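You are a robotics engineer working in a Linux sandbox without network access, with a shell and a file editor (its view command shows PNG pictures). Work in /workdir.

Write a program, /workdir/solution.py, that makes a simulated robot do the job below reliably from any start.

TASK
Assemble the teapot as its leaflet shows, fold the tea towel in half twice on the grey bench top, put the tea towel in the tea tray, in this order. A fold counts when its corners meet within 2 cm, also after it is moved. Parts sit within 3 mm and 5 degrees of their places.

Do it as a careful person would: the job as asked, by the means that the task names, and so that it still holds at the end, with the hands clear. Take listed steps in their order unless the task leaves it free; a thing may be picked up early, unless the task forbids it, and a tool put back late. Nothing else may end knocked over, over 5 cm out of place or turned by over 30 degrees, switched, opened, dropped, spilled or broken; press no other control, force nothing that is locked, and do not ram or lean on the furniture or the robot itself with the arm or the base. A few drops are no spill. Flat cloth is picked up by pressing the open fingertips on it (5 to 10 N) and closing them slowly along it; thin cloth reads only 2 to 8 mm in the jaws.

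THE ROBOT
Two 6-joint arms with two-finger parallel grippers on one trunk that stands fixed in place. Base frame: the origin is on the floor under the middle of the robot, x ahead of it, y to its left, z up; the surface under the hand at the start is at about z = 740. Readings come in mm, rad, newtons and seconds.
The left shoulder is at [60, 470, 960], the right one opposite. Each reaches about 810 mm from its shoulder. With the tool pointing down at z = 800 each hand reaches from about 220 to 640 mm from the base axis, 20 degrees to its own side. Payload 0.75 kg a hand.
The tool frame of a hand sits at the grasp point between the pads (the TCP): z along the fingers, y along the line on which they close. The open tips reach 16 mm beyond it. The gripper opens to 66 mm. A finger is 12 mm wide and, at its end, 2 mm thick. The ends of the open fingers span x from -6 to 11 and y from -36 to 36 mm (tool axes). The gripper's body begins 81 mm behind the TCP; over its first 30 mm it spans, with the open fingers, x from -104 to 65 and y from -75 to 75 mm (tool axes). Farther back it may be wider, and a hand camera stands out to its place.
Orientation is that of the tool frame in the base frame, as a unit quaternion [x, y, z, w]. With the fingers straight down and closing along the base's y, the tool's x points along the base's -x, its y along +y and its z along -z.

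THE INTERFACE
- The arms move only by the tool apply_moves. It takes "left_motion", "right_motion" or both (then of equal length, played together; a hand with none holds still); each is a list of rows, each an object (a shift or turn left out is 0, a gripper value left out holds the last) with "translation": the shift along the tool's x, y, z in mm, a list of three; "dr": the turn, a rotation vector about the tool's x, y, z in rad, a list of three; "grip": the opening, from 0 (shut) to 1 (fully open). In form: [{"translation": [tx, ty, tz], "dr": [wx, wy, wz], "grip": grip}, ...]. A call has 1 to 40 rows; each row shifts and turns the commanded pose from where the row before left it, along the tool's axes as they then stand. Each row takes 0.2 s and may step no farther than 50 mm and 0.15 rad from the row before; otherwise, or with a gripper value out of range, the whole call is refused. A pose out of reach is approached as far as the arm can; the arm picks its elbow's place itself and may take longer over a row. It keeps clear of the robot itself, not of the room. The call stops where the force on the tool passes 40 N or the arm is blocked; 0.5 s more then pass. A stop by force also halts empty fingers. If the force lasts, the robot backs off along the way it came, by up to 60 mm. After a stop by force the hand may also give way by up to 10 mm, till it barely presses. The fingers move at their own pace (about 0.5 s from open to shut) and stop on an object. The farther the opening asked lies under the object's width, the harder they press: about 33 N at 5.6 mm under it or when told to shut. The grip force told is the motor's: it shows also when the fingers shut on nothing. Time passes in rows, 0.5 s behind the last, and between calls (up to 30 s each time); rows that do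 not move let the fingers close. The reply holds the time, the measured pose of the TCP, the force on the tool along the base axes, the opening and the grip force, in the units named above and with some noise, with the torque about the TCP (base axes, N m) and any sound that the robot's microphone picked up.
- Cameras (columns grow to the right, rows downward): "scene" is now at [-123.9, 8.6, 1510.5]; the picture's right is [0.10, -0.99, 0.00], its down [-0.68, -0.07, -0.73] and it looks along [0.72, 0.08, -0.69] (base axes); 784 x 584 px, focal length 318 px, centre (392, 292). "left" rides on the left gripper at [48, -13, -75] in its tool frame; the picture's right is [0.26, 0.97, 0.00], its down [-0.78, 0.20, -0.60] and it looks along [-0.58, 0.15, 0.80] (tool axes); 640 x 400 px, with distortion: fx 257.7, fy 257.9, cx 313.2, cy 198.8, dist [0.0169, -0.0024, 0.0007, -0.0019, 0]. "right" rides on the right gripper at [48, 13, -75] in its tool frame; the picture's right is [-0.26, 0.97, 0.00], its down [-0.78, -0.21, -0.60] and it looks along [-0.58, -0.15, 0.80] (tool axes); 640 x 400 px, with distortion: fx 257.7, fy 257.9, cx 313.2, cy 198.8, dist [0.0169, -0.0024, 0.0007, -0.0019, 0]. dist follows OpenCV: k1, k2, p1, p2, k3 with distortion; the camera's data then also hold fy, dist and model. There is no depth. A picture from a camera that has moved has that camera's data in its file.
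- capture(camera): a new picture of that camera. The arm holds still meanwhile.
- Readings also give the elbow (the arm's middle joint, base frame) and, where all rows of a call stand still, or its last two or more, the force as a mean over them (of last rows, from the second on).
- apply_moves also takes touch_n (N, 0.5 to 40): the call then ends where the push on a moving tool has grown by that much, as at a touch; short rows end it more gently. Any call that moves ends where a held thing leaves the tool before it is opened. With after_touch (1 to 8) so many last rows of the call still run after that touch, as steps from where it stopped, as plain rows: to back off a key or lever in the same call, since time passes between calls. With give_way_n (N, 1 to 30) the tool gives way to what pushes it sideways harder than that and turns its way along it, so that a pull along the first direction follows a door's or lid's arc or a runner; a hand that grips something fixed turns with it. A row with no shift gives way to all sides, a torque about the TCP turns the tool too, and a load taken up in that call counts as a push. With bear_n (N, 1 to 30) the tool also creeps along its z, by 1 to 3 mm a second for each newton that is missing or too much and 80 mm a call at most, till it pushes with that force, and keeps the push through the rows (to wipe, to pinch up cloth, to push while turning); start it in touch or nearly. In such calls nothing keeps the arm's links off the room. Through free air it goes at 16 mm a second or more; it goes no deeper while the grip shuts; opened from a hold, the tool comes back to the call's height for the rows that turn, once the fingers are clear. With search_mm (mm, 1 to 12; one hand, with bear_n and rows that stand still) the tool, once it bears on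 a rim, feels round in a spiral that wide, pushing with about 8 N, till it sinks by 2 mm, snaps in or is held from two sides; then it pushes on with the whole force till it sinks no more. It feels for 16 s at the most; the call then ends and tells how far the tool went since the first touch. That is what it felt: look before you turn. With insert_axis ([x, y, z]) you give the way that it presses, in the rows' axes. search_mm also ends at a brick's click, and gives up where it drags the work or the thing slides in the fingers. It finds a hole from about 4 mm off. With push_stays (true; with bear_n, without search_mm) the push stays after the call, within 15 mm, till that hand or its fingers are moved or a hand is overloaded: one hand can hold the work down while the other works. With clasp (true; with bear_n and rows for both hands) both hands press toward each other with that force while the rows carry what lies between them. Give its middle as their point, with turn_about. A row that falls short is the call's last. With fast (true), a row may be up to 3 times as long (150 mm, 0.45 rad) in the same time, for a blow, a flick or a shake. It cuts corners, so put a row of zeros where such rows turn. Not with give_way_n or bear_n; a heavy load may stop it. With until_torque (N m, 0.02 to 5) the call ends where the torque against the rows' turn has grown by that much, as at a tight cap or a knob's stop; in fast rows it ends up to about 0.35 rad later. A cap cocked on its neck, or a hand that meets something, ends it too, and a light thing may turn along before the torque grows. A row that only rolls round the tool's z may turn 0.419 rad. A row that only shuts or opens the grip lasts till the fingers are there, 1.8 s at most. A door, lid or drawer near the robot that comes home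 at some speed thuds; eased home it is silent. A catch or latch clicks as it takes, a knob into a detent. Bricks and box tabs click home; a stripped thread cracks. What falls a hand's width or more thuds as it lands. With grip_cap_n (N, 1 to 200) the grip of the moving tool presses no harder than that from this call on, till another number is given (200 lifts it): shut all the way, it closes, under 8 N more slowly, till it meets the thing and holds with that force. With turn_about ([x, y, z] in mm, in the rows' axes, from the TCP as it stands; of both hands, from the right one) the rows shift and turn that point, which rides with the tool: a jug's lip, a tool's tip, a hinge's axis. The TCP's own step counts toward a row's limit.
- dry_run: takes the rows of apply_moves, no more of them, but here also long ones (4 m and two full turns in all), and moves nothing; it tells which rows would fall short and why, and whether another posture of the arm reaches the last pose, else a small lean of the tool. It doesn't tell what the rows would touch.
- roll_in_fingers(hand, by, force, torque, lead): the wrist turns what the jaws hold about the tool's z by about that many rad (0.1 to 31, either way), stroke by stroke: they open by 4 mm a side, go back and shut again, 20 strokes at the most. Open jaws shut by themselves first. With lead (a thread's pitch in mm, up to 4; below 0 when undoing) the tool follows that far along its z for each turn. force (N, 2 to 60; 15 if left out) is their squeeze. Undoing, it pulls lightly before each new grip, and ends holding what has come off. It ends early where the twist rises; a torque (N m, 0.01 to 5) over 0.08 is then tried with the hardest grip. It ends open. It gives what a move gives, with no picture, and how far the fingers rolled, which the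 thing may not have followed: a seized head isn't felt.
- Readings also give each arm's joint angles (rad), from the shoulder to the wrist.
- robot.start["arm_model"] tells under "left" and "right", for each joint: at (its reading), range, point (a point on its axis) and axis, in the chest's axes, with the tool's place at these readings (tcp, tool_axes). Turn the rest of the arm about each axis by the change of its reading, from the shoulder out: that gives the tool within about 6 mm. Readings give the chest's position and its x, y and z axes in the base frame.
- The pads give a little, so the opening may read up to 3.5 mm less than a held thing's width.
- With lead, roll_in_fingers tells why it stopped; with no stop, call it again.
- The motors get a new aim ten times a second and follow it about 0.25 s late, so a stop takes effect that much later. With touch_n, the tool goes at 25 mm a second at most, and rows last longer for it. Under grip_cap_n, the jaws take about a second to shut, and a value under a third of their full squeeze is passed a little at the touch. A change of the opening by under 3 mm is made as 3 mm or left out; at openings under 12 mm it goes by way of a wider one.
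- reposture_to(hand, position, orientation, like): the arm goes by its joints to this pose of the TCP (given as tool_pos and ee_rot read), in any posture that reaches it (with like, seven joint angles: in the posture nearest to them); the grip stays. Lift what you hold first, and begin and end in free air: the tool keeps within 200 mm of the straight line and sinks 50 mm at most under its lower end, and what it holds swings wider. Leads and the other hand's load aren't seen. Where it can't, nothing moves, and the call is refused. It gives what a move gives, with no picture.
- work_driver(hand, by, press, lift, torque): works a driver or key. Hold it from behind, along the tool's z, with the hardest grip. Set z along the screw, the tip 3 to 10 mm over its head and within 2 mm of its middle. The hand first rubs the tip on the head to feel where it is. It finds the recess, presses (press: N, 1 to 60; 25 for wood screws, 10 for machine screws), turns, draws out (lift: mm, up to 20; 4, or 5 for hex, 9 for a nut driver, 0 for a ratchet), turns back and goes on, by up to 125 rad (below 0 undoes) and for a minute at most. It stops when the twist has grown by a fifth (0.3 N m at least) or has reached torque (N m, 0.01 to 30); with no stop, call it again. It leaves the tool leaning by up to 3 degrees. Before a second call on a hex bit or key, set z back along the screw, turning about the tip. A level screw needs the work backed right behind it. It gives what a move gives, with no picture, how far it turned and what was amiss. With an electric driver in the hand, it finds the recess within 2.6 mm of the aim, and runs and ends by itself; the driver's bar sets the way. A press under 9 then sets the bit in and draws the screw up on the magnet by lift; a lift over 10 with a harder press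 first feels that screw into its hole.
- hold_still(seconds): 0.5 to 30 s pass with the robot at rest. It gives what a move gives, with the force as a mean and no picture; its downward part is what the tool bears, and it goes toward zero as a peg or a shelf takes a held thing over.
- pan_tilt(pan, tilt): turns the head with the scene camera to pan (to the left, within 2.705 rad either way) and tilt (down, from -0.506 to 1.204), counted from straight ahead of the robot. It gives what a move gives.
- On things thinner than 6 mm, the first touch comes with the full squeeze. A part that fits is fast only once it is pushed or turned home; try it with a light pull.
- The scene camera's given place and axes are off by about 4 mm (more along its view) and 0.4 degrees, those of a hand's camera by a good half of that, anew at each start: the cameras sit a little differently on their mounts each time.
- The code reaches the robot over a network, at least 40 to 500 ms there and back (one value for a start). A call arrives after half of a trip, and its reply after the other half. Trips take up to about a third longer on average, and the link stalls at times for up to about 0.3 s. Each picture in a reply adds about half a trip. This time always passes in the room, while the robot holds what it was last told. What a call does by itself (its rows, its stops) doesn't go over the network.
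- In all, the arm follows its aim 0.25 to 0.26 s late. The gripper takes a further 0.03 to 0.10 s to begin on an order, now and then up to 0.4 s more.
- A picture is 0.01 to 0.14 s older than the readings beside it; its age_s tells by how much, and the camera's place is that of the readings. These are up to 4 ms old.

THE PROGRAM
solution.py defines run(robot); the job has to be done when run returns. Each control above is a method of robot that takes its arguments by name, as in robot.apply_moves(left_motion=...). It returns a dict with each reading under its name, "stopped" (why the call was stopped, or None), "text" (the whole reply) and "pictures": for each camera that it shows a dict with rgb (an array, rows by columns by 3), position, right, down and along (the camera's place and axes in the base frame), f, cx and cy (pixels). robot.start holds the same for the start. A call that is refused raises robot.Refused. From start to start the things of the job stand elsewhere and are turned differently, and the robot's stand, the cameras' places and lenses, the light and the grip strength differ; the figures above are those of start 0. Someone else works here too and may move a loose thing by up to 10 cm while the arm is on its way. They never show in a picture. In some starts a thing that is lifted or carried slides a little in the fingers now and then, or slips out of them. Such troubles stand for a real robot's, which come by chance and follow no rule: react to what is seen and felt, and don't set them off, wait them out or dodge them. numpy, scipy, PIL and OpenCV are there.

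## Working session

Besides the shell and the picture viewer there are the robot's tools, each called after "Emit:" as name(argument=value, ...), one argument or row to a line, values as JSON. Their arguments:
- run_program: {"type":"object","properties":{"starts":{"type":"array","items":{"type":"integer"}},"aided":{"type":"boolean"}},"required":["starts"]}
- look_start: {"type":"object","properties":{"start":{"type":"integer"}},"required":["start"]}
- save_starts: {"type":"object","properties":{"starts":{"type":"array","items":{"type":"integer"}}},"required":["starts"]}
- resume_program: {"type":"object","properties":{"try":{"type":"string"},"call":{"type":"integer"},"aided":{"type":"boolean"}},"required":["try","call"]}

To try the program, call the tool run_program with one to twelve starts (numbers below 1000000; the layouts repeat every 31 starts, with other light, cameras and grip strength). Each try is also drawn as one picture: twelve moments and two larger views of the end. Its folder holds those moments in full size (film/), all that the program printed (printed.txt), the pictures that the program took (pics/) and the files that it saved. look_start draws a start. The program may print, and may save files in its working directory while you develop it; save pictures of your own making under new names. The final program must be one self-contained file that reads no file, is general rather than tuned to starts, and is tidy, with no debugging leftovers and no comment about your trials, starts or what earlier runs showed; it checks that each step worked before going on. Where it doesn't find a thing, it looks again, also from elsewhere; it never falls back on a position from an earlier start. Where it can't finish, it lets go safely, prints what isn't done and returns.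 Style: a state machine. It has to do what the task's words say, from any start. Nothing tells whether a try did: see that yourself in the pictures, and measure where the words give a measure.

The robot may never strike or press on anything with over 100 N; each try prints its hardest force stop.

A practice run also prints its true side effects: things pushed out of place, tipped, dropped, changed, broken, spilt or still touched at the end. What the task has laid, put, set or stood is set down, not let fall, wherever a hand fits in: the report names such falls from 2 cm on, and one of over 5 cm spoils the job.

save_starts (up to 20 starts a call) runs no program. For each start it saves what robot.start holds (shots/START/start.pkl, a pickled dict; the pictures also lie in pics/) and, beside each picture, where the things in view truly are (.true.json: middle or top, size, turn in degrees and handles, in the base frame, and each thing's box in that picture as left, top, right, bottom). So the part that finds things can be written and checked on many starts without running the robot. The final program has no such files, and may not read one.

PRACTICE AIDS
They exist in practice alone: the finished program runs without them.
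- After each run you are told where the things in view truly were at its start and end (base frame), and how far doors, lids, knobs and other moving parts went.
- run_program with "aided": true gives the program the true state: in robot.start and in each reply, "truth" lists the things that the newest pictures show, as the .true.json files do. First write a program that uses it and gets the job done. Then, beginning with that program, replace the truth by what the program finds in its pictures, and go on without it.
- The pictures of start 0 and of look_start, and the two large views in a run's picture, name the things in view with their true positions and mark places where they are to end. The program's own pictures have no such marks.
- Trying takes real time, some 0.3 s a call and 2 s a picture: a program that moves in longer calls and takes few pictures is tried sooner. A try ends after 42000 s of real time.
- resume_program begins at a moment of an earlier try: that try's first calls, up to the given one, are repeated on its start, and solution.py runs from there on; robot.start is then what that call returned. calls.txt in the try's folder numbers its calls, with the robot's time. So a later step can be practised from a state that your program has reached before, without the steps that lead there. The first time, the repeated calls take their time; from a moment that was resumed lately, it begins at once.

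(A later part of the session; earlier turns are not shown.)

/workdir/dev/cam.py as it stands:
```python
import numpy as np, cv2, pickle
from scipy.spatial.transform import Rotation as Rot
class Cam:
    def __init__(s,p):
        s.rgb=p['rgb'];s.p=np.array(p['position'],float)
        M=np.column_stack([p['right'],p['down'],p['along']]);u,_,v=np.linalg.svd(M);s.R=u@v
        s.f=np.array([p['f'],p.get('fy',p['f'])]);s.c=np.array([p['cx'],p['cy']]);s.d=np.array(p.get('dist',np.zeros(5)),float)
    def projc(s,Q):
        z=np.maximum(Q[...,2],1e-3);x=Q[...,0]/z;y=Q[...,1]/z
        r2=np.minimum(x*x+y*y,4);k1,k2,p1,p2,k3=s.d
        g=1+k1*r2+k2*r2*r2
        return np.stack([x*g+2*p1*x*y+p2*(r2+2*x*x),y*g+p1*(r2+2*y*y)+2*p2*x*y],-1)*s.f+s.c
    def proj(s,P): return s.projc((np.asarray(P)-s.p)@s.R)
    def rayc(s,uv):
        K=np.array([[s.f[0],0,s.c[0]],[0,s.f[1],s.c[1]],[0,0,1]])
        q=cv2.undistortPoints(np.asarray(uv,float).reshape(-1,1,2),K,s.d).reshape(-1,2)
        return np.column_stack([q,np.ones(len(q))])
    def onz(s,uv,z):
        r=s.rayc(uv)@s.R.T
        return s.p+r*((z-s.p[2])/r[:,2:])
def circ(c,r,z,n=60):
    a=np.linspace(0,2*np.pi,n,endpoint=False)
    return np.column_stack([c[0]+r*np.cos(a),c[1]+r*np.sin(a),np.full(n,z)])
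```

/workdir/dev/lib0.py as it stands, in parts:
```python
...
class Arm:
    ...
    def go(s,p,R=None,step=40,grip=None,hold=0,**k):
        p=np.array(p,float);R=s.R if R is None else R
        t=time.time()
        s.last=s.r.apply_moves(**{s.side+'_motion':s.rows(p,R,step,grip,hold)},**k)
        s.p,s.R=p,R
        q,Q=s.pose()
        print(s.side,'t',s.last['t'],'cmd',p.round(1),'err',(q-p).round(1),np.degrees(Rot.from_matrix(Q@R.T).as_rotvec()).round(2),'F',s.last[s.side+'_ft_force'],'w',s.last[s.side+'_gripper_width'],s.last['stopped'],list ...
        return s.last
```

View /workdir/pics/a.png

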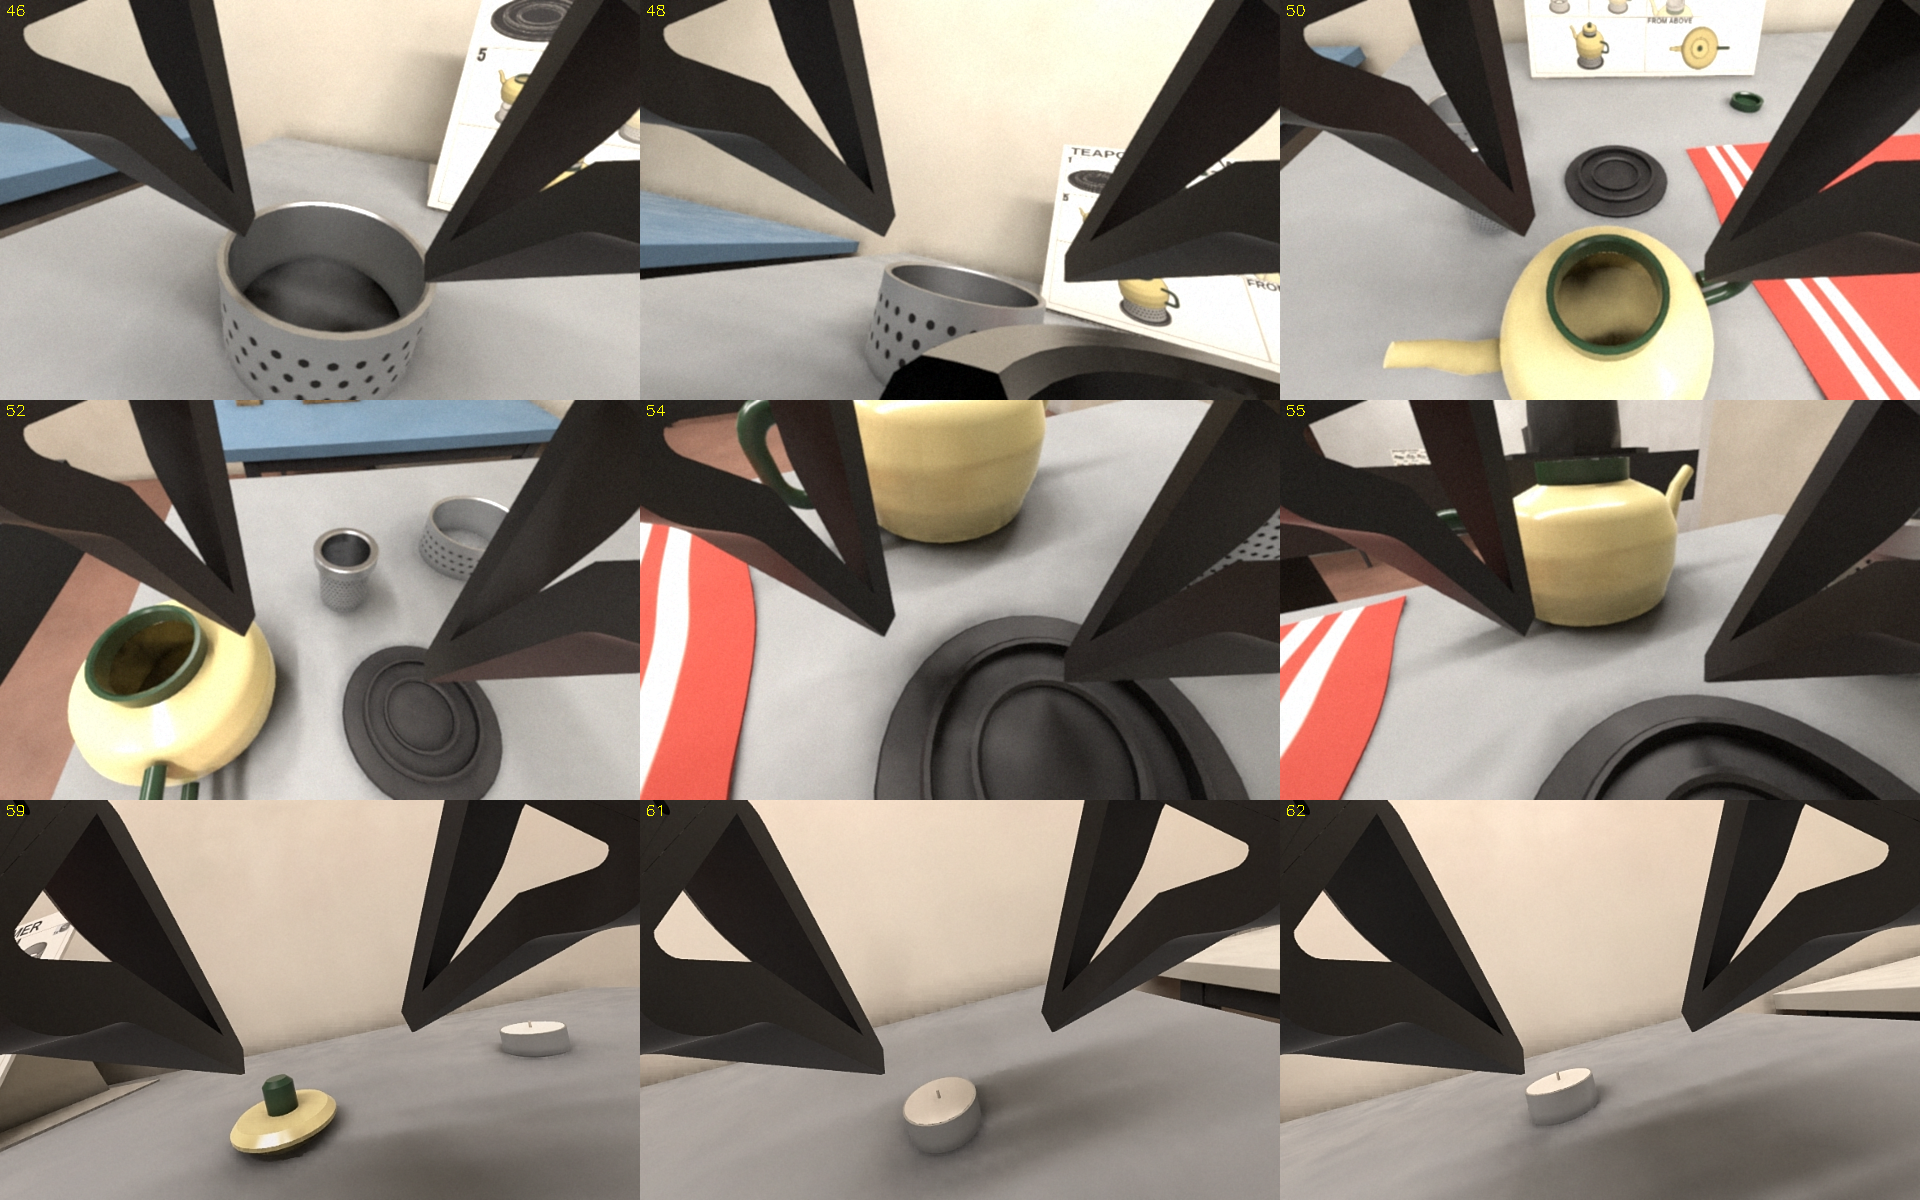

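```bash
cd /workdir; cat > dev/fing1.py <<'E'
import sys;sys.path.insert(0,'dev')
from cam import *
d=pickle.load(open('runs/005_start2/log.pkl','rb'))['log']
ims=[]
for i in (7,9):
    im=d[i]['pic']['rgb'][...,::-1]
    g=(255*(im/255.)**0.45).astype('u1')
    g=cv2.resize(g,None,fx=1.5,fy=1.5,interpolation=cv2.INTER_CUBIC)
    m=(im.mean(2)<110).astype('u1')
    cs,_=cv2.findContours(m,cv2.RETR_LIST,cv2.CHAIN_APPROX_NONE)
    for c in cs:
        if len(c)>100:
            a=cv2.approxPolyDP(c,1.5,True)[:,0];print(i,a.tolist())
            for u in a: cv2.circle(g,tuple(int(x*1.5) for x in u),2,(0,0,255),-1)
    ims.append(g)
cv2.imwrite('pics/a.png',np.hstack(ims))
for i in (0,7):
  e=d[i];c=Cam(e['pic']);n=e['side'];r=e['read']
  R=Rot.from_quat(r[n+'_ee_rot']).as_matrix();print(R.T@(c.p-r[n+'_tool_pos']),(R.T@c.R).T)
for n in('left','right'):
  A=[];B=[]
  for s in (0,1,2,9):
    d=pickle.load(open(f'runs/005_start{s}/log.pkl','rb'))['log']
    a=[];b=[]
    for e in d:
      if e['side']==n:
        c=Cam(e['pic']);r=e['read'];R=Rot.from_quat(r[n+'_ee_rot']).as_matrix()
        a.append(R.T@(c.p-r[n+'_tool_pos']));b.append(Rot.from_matrix(R.T@c.R).as_rotvec())
    print(n,s,np.median(a,0).round(2),np.median(b,0).round(4),np.std(a,0).round(2))
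E
python3 dev/fing1.py
```

```text
7 [[529, 238], [603, 240], [616, 246], [623, 253], [628, 267], [600, 308], [597, 309], [575, 281]]
7 [[189, 238], [142, 322], [119, 386], [113, 396], [34, 358], [30, 354], [29, 349], [32, 341], [42, 332], [121, 306]]
7 [[227, 168], [47, 266], [25, 273], [0, 276], [0, 399], [194, 399], [237, 187]]
7 [[396, 126], [397, 150], [516, 375], [533, 399], [639, 399], [639, 145], [618, 146], [572, 140], [404, 125]]
7 [[617, 12], [603, 18], [608, 18], [607, 16], [616, 18], [613, 21], [617, 22], [617, 24], [613, 24], [612, 28], [604, 29], [608, 31], [608, 28], [613, 28], [610, 31], [615, 33], [607, 34], [613, 35], [615, 39], [622, 13]]
7 [[525, 0], [529, 5], [526, 6], [527, 15], [529, 15], [528, 20], [532, 24], [530, 25], [530, 31], [536, 37], [540, 38], [556, 35], [557, 33], [565, 33], [574, 0]]
7 [[9, 0], [182, 85], [183, 83], [172, 62], [169, 60], [168, 53], [171, 49], [99, 0]]
9 [[220, 254], [220, 259], [192, 316], [176, 374], [173, 376], [128, 345], [123, 340], [123, 328], [134, 315], [192, 293]]
9 [[266, 158], [108, 254], [95, 258], [40, 265], [15, 276], [1, 286], [0, 399], [250, 399], [274, 178]]
9 [[351, 137], [356, 165], [446, 399], [639, 399], [639, 164], [608, 154], [576, 153], [518, 169], [511, 169], [464, 158]]
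9 [[533, 0], [534, 17], [532, 20], [532, 30], [535, 31], [535, 34], [546, 36], [553, 33], [563, 33], [571, 0]]
9 [[8, 0], [180, 84], [159, 52], [163, 44], [97, 0]]
[ 47.67234072 -12.48497817 -76.16096934] [[ 2.55855073e-01  9.66715144e-01  1.11540341e-04]
 [-7.75176279e-01  2.05230494e-01 -5.97479858e-01]
 [-5.77615719e-01  1.52781789e-01  8.01883911e-01]]
[ 48.73051812  12.71870837 -75.07803315] [[-2.56653451e-01  9.66503309e-01  5.98927873e-04]
 [-7.75575647e-01 -2.05583054e-01 -5.96840031e-01]
 [-5.76724736e-01 -1.53645568e-01  8.02360030e-01]]
left 0 [ 47.72 -12.54 -76.33] [-0.5435 -0.4186  1.2641] [0.14 0.17 0.18]
left 1 [ 47.75 -12.53 -76.3 ] [-0.5435 -0.4185  1.2641] [0.18 0.2  0.13]
left 2 [ 47.72 -12.54 -76.36] [-0.5441 -0.4184  1.2644] [0.17 0.15 0.15]
left 9 [ 47.7  -12.52 -76.33] [-0.5437 -0.419   1.2627] [0.19 0.16 0.14]
right 0 [ 48.95  12.45 -74.89] [-0.4482 -0.5819  1.7588] [0.17 0.16 0.16]
right 1 [ 48.93  12.5  -74.77] [-0.4482 -0.5822  1.7592] [0.16 0.24 0.16]
right 2 [ 48.91  12.49 -74.92] [-0.4483 -0.583   1.7592] [0.2  0.14 0.17]
right 9 [ 48.93  12.46 -74.95] [-0.4481 -0.5818  1.7575] [0.13 0.15 0.14]
```

View /workdir/pics/a.png

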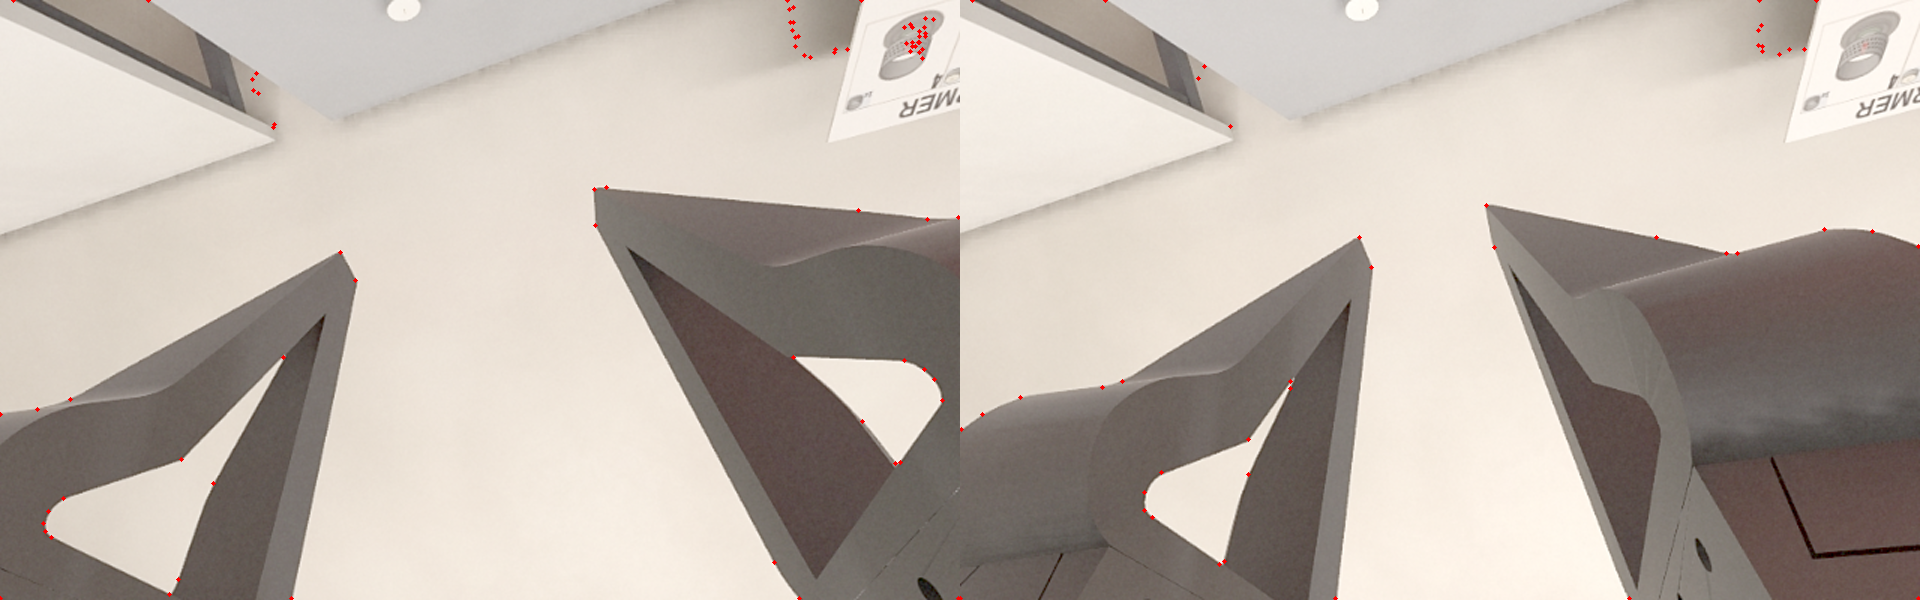

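```bash
cd /workdir; cat > dev/fing2.py <<'E'
import sys;sys.path.insert(0,'dev')
from cam import *
from scipy.optimize import least_squares
np.set_printoptions(precision=2,suppress=True,linewidth=200)
MOUNT={'left':([47.72,-12.53,-76.33],[-0.5437,-0.4186,1.2640]),'right':([48.93,12.48,-74.88],[-0.4482,-0.5821,1.7588])}
def edge(g,uv,nr,reach):
    s=np.arange(-reach,reach+.01,.25)
    P=(uv[:,None]+nr[:,None]*s[None,:,None]).astype('f4')
    v=cv2.remap(g,P[...,0],P[...,1],cv2.INTER_CUBIC,borderMode=cv2.BORDER_REPLICATE)
    d=np.abs(v[:,4:]-v[:,:-4]);k=d[:,1:-1].argmax(1)+1;i=np.arange(len(k))
    a,b,c=d[i,k-1],d[i,k],d[i,k+1]
    return s[k+2]+.25*np.clip(.5*(a-c)/(a-2*b+c-1e-9),-1,1),b
V=[]
for s in (0,1,2,9):
    d=pickle.load(open(f'runs/005_start{s}/log.pkl','rb'))['log']
    for j,i0 in enumerate((0,7)):
        for i in (0,1,2,3,6):
            e=d[i0+i];c=Cam(e['pic']);V.append((len(V)//5,e['side'],c,e['read'][e['side']+'_gripper_width'],cv2.GaussianBlur(c.rgb.mean(2).astype('f4'),(0,0),.8)))
def pr(v,m,P):
    t,r=MOUNT[v[1]];R=Rot.from_rotvec(m[3:]/57.3).as_matrix()@Rot.from_rotvec(r).as_matrix()
    return v[2].projc((P-np.array(t)-m[:3])@R)
def pts(X,w,sg): return np.column_stack([X[:,0],sg*(w/2+X[:,1]),X[:,2]])
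# initial triangulation from clicked corners (start 2 right)
v0,v2=V[25],V[27]
def tri(obs):
    return least_squares(lambda X:np.concatenate([pr(v,np.zeros(6),pts(X[None],v[3],sg))[0]-u for v,sg,u in obs]),[0,0,0.]).x
A=tri([(v0,1,(396,126)),(v2,1,(351,137)),(v0,-1,(228,168)),(v2,-1,(267,158))])
B=tri([(v0,1,(397,150)),(v2,1,(355,161)),(v0,-1,(237,187)),(v2,-1,(274,178))])
print(A,B)
def online(v,sg,uv,z):  # plane normals
    t,r=MOUNT[v[1]];q=v[2].rayc(uv)@Rot.from_rotvec(r).as_matrix().T;n=np.cross(q[0],q[1]);n/=np.linalg.norm(n)
    return [n[0],n[1]*sg],n@t-n[2]*z-n[1]*sg*v[3]/2
def line(obs,z):
    a,b=zip(*[online(v,sg,uv,z) for v,sg,uv in obs]);return np.append(np.linalg.lstsq(np.array(a),np.array(b),rcond=None)[0],z)
C=line([(v0,1,[(397,150),(516,375)]),(v0,-1,[(237,187),(194,399)]),(v2,1,[(356,165),(446,399)]),(v2,-1,[(274,178),(250,399)])],-45)
ob=[(v0,1,[(404,125),(572,140)]),(v0,-1,[(227,168),(47,266)]),(v2,1,[(353,137),(464,158)]),(v2,-1,[(266,158),(108,254)])]
D=line(ob,-20);E=line(ob,12);print(C,D,E)
x=np.concatenate([A,B,C[:2],D[:2],E[:2],np.zeros(48)])
def segs(x):
    A,B=x[:3],x[3:6];C=np.append(x[6:8],-45);D=np.append(x[8:10],-20);E=np.append(x[10:12],12)
    o=[]
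    for a,b,t in((A,B,np.linspace(.2,.8,8)),(B,C,np.linspace(.05,1,16)),(E,D,np.linspace(0,1,16))):
        o.append((a+(b-a)*t[:,None],np.tile((b-a)*.01,(len(t),1))))
    return np.vstack([a for a,b in o]),np.vstack([b for a,b in o])
for reach in(14,10,5,3,2):
    X,T=segs(x);obs=[]
    for v in V:
        m=x[12+6*v[0]:18+6*v[0]]
        for sg in(1,-1):
            u=pr(v,m,pts(X,v[3],sg));t=pr(v,m,pts(X+T,v[3],sg))-u;n=t[:,::-1]*[1,-1];n/=np.linalg.norm(n,axis=1)[:,None]
            o,b=edge(v[4],u,n,reach);ok=(b>20)&(u[:,0]>3)&(u[:,0]<636)&(u[:,1]<396)
            obs.append((v,sg,u+n*o[:,None],n*ok[:,None]))
    def res(x):
        X,_=segs(x)
        r=[((pr(v,x[12+6*v[0]:18+6*v[0]],pts(X,v[3],sg))-u)*n).sum(1) for v,sg,u,n in obs]
        return np.concatenate(r+[(x[12:].reshape(-1,6)/[2,2,2,.25,.25,.25]).ravel()*.3])
    r=least_squares(res,x,loss='soft_l1',f_scale=.3*reach/2,max_nfev=15);x=r.x
    print(reach,np.median(abs(r.fun)),np.percentile(abs(r.fun),95))
print(x[:12]);print(x[12:].reshape(-1,6))
E
python3 dev/fing2.py
```

```text
[ 8.89 -0.56 13.16] [ 0.44 -0.92 11.39]
[-20.68   5.08 -45.  ] [ 15.12  16.9  -20.  ] [ 8.74  1.91 12.  ]
14 0.11548720377815806 0.4117404260855736
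10 0.1192775688378948 0.3489731683659554
5 0.11657490265794207 0.33991112591897565
3 0.10403764360471202 0.3500779840315561
2 0.08441902667378462 0.33742321352644483
[ 89.58   0.6   18.03  -0.91   0.02  13.22 -22.3    5.99  16.16  17.1    9.78   3.08]
[[-0.26 -0.46 -0.05 -0.28 -0.03 -0.07]
 [ 0.88  0.28 -0.91  0.06  0.04  0.23]
 [-0.28  1.6  -0.34 -0.45 -0.12 -0.13]
 [ 0.64 -0.62 -0.72  0.04 -0.02  0.36]
 [-1.17  3.29  5.1  -0.21  0.22 -0.04]
 [ 0.88  1.01 -0.96  0.03  0.26  0.19]
 [ 0.79 -0.51  0.3  -0.37 -0.03 -0.22]
 [-1.98 -3.95  0.49  0.25 -0.33  0.03]]
```

```bash
cd /workdir; python3 - <<'E'
s=open('dev/fing2.py').read()
s=s.replace("A,B=x[:3],x[3:6];","A,B=np.array([8.5,x[1],x[2]]),x[3:6];").replace("(u[:,1]<396)","(u[:,1]<396)&((np.arange(len(u))>=8)|(reach<6))").replace("in(14,10,5,3,2)","in(22,10,5,3,2,2)")
s+='''
v=V[25];m=x[12+6*v[0]:18+6*v[0]]
ims=[]
for v in (V[25],V[27]):
  for sg in (1,-1):
    X,_=segs(x);u=pr(v,m,pts(X,v[3],sg));c=u[4].astype(int)
    im=v[2].rgb[c[1]-25:c[1]+25,c[0]-25:c[0]+25,::-1];im=cv2.resize((255*(im/255.)**.45).astype('u1'),None,fx=8,fy=8,interpolation=cv2.INTER_CUBIC)
    for q in u: cv2.circle(im,tuple(((q-c+25.5)*8).astype(int).tolist()),2,(0,0,255),-1)
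    for q in pr(v,m,pts(np.array([[8.5,x[1],x[2]],x[3:6]]),v[3],sg)): cv2.circle(im,tuple(((q-c+25.5)*8).astype(int).tolist()),3,(0,255,0),-1)
    ims.append(im)
cv2.imwrite('pics/a.png',np.hstack(ims))
# outline for the mask
m=x[42:48]
def tri2(obs): return least_squares(lambda X:np.concatenate([pr(v,m,pts(X[None],v[3],sg))[0]-u for v,sg,u in obs]),[10,10,-20.]).x
print('knuckle',tri2([(V[25],1,(618,146)),(V[27],1,(514,169)),(V[25],-1,(40,269)),(V[27],-1,(102,256))]))
'''
open('dev/fing2.py','w').write(s)
E
python3 dev/fing2.py
```

```text
[ 8.89 -0.56 13.16] [ 0.44 -0.92 11.39]
[-20.68   5.08 -45.  ] [ 15.12  16.9  -20.  ] [ 8.74  1.91 12.  ]
22 0.0898655905012799 0.3659614838785631
10 0.08402790563887068 0.3389649107824744
5 0.150943478491578 1.0067084342241577
3 0.1428157318017847 0.6067511668296767
2 0.11987360089263838 0.44852471600688354
2 0.13230985296725253 0.42573701572691613
[154.06   0.08  13.87  -0.25  -0.28  16.26 -22.75   5.97  15.67  17.09   9.28   3.07]
[[-0.71 -0.44 -0.06 -0.28 -0.05 -0.06]
 [ 0.39  0.28 -0.91  0.05  0.04  0.24]
 [-0.75  1.64 -0.38 -0.42 -0.13 -0.12]
 [ 0.16 -0.67 -0.74  0.01 -0.03  0.35]
 [-1.63  3.32  5.04 -0.2   0.2  -0.03]
 [ 0.42  0.98 -0.92  0.    0.23  0.19]
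 [ 0.31 -0.5   0.28 -0.36 -0.04 -0.22]
 [-2.45 -4.01  0.41  0.23 -0.33  0.  ]]
knuckle [ 20.05  22.76 -38.39]
```

View /workdir/pics/a.png

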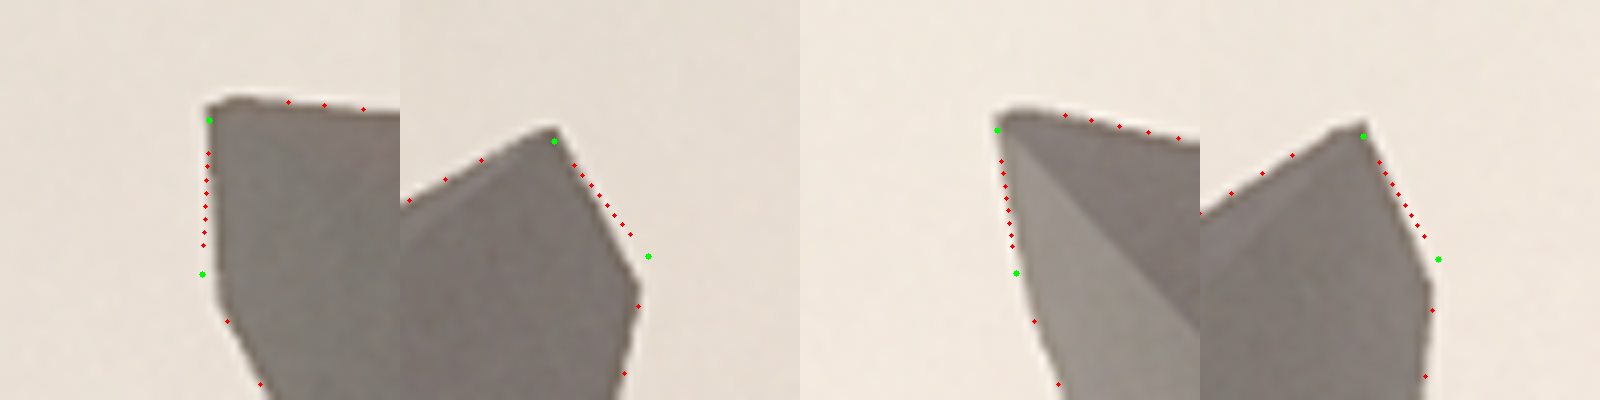

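```bash
cd /workdir; python3 - <<'E'
s=open('dev/fing2.py').read()
s=s.replace("(x[12:].reshape(-1,6)/[2,2,2,.25,.25,.25]).ravel()*.3]","(x[12:].reshape(-1,6)/[2,2,2,.25,.25,.25]).ravel()*.3,x[:1]]").replace("(reach<6))","(reach<20))").replace("in(22,10,5,3,2,2)","in(22,6,5,3,2,2)")
s=s.replace("x[:1]]","x[:1],(x[1:6]-[0,14,-1,0,13])*.3]")
s+='''
X,T=segs(x);M=[]
for st in range(40):
    d=pickle.load(open(f'shots/{st}/start.pkl','rb'))
    for n in('left','right'):
        c=Cam(d['pictures'][n]);v=(0,n,c,66.,cv2.GaussianBlur(c.rgb.mean(2).astype('f4'),(0,0),.8));m=np.zeros(6)
        for reach in (22,10,4,2):
            obs=[]
            for sg in(1,-1):
                u=pr(v,m,pts(X,v[3],sg));t=pr(v,m,pts(X+T,v[3],sg))-u;nn=t[:,::-1]*[1,-1];nn/=np.linalg.norm(nn,axis=1)[:,None]
                o,b=edge(v[4],u,nn,reach);ok=(b>10)&(u[:,0]>3)&(u[:,0]<636)&(u[:,1]<396)
                obs.append((sg,u+nn*o[:,None],nn*ok[:,None]))
            r=least_squares(lambda m:np.concatenate([((pr(v,m,pts(X,v[3],sg))-u)*n).sum(1) for sg,u,n in obs]+[m/[2,2,2,.25,.25,.25]*.3]),m,loss='soft_l1',f_scale=.15*reach);m=r.x
        M.append([*m,np.median(abs(r.fun))])
M=np.array(M);print(np.median(M,0),M.mean(0),M.std(0),abs(M).max(0));print(M[::2].mean(0),M[1::2].mean(0))
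'''
open('dev/fing2.py','w').write(s)
E
python3 dev/fing2.py
```

```text
[ 8.89 -0.56 13.16] [ 0.44 -0.92 11.39]
[-20.68   5.08 -45.  ] [ 15.12  16.9  -20.  ] [ 8.74  1.91 12.  ]
22 0.091955735281724 0.36764276805173784
6 0.12184680736869419 0.371023812473141
5 0.11690466713682271 0.3383717619623416
3 0.12204576992285507 0.34214817717833995
2 0.11601456948200828 0.335525459090905
2 0.11658312940473237 0.3501465185911929
[  0.    -0.03  14.13  -0.67  -0.11  14.   -22.26   5.91  15.83  16.83   9.44   2.83]
[[-0.47 -0.38 -0.59 -0.24 -0.04 -0.04]
 [ 0.67  0.29 -1.49  0.04  0.04  0.25]
 [-0.48  1.63 -0.95 -0.43 -0.13 -0.12]
 [ 0.45 -0.62 -1.23  0.04 -0.06  0.36]
 [-1.38  3.3   4.48 -0.21  0.22 -0.03]
 [ 0.68  0.98 -1.44  0.    0.22  0.19]
 [ 0.56 -0.47 -0.29 -0.34 -0.03 -0.21]
 [-2.2  -4.03 -0.18  0.22 -0.32 -0.01]]
knuckle [ 20.31  22.76 -38.91]
[ 0.05  0.25 -1.21 -0.05  0.01  0.    0.09] [-0.12  0.63 -1.74 -0.04  0.05  0.19  0.09] [1.85 2.19 2.78 0.46 0.33 1.12 0.04] [ 4.35 13.21 13.06  2.64  2.01  8.03  0.38]
[ 0.22  0.86 -1.   -0.11  0.08  0.25  0.09] [-0.46  0.4  -2.49  0.03  0.02  0.12  0.09]
```

```bash
cd /workdir; cat > dev/crop.py <<'E'
import sys;sys.path.insert(0,'dev')
from cam import *
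ims=[]
for s,i,n,h in [(0,17,'base',130),(0,39,'base',150),(0,40,'base',150),(0,43,'strainer',90),(0,44,'strainer',80),(9,61,'dish',70),(9,63,'dish',60),(1,61,'lid',65),(1,60,'lid',65),(2,55,'enamel teapot',110)]:
    e=pickle.load(open(f'runs/005_start{s}/log.pkl','rb'))['log'][i];c=Cam(e['pic'])
    t=[t for t in e['truth'] if t['name'].endswith(n)][0];u=c.proj(t['centre'])
    im=cv2.getRectSubPix(c.rgb[...,::-1].copy(),(2*h,2*h),tuple(u))[::-1,::-1]
    ims.append(cv2.resize((255*(im/255.)**.6).astype('u1'),(380,380),interpolation=cv2.INTER_CUBIC))
cv2.imwrite('pics/a.png',np.vstack([np.hstack(ims[:5]),np.hstack(ims[5:])]))
E
python3 dev/crop.py
```

```text
(no output)
```

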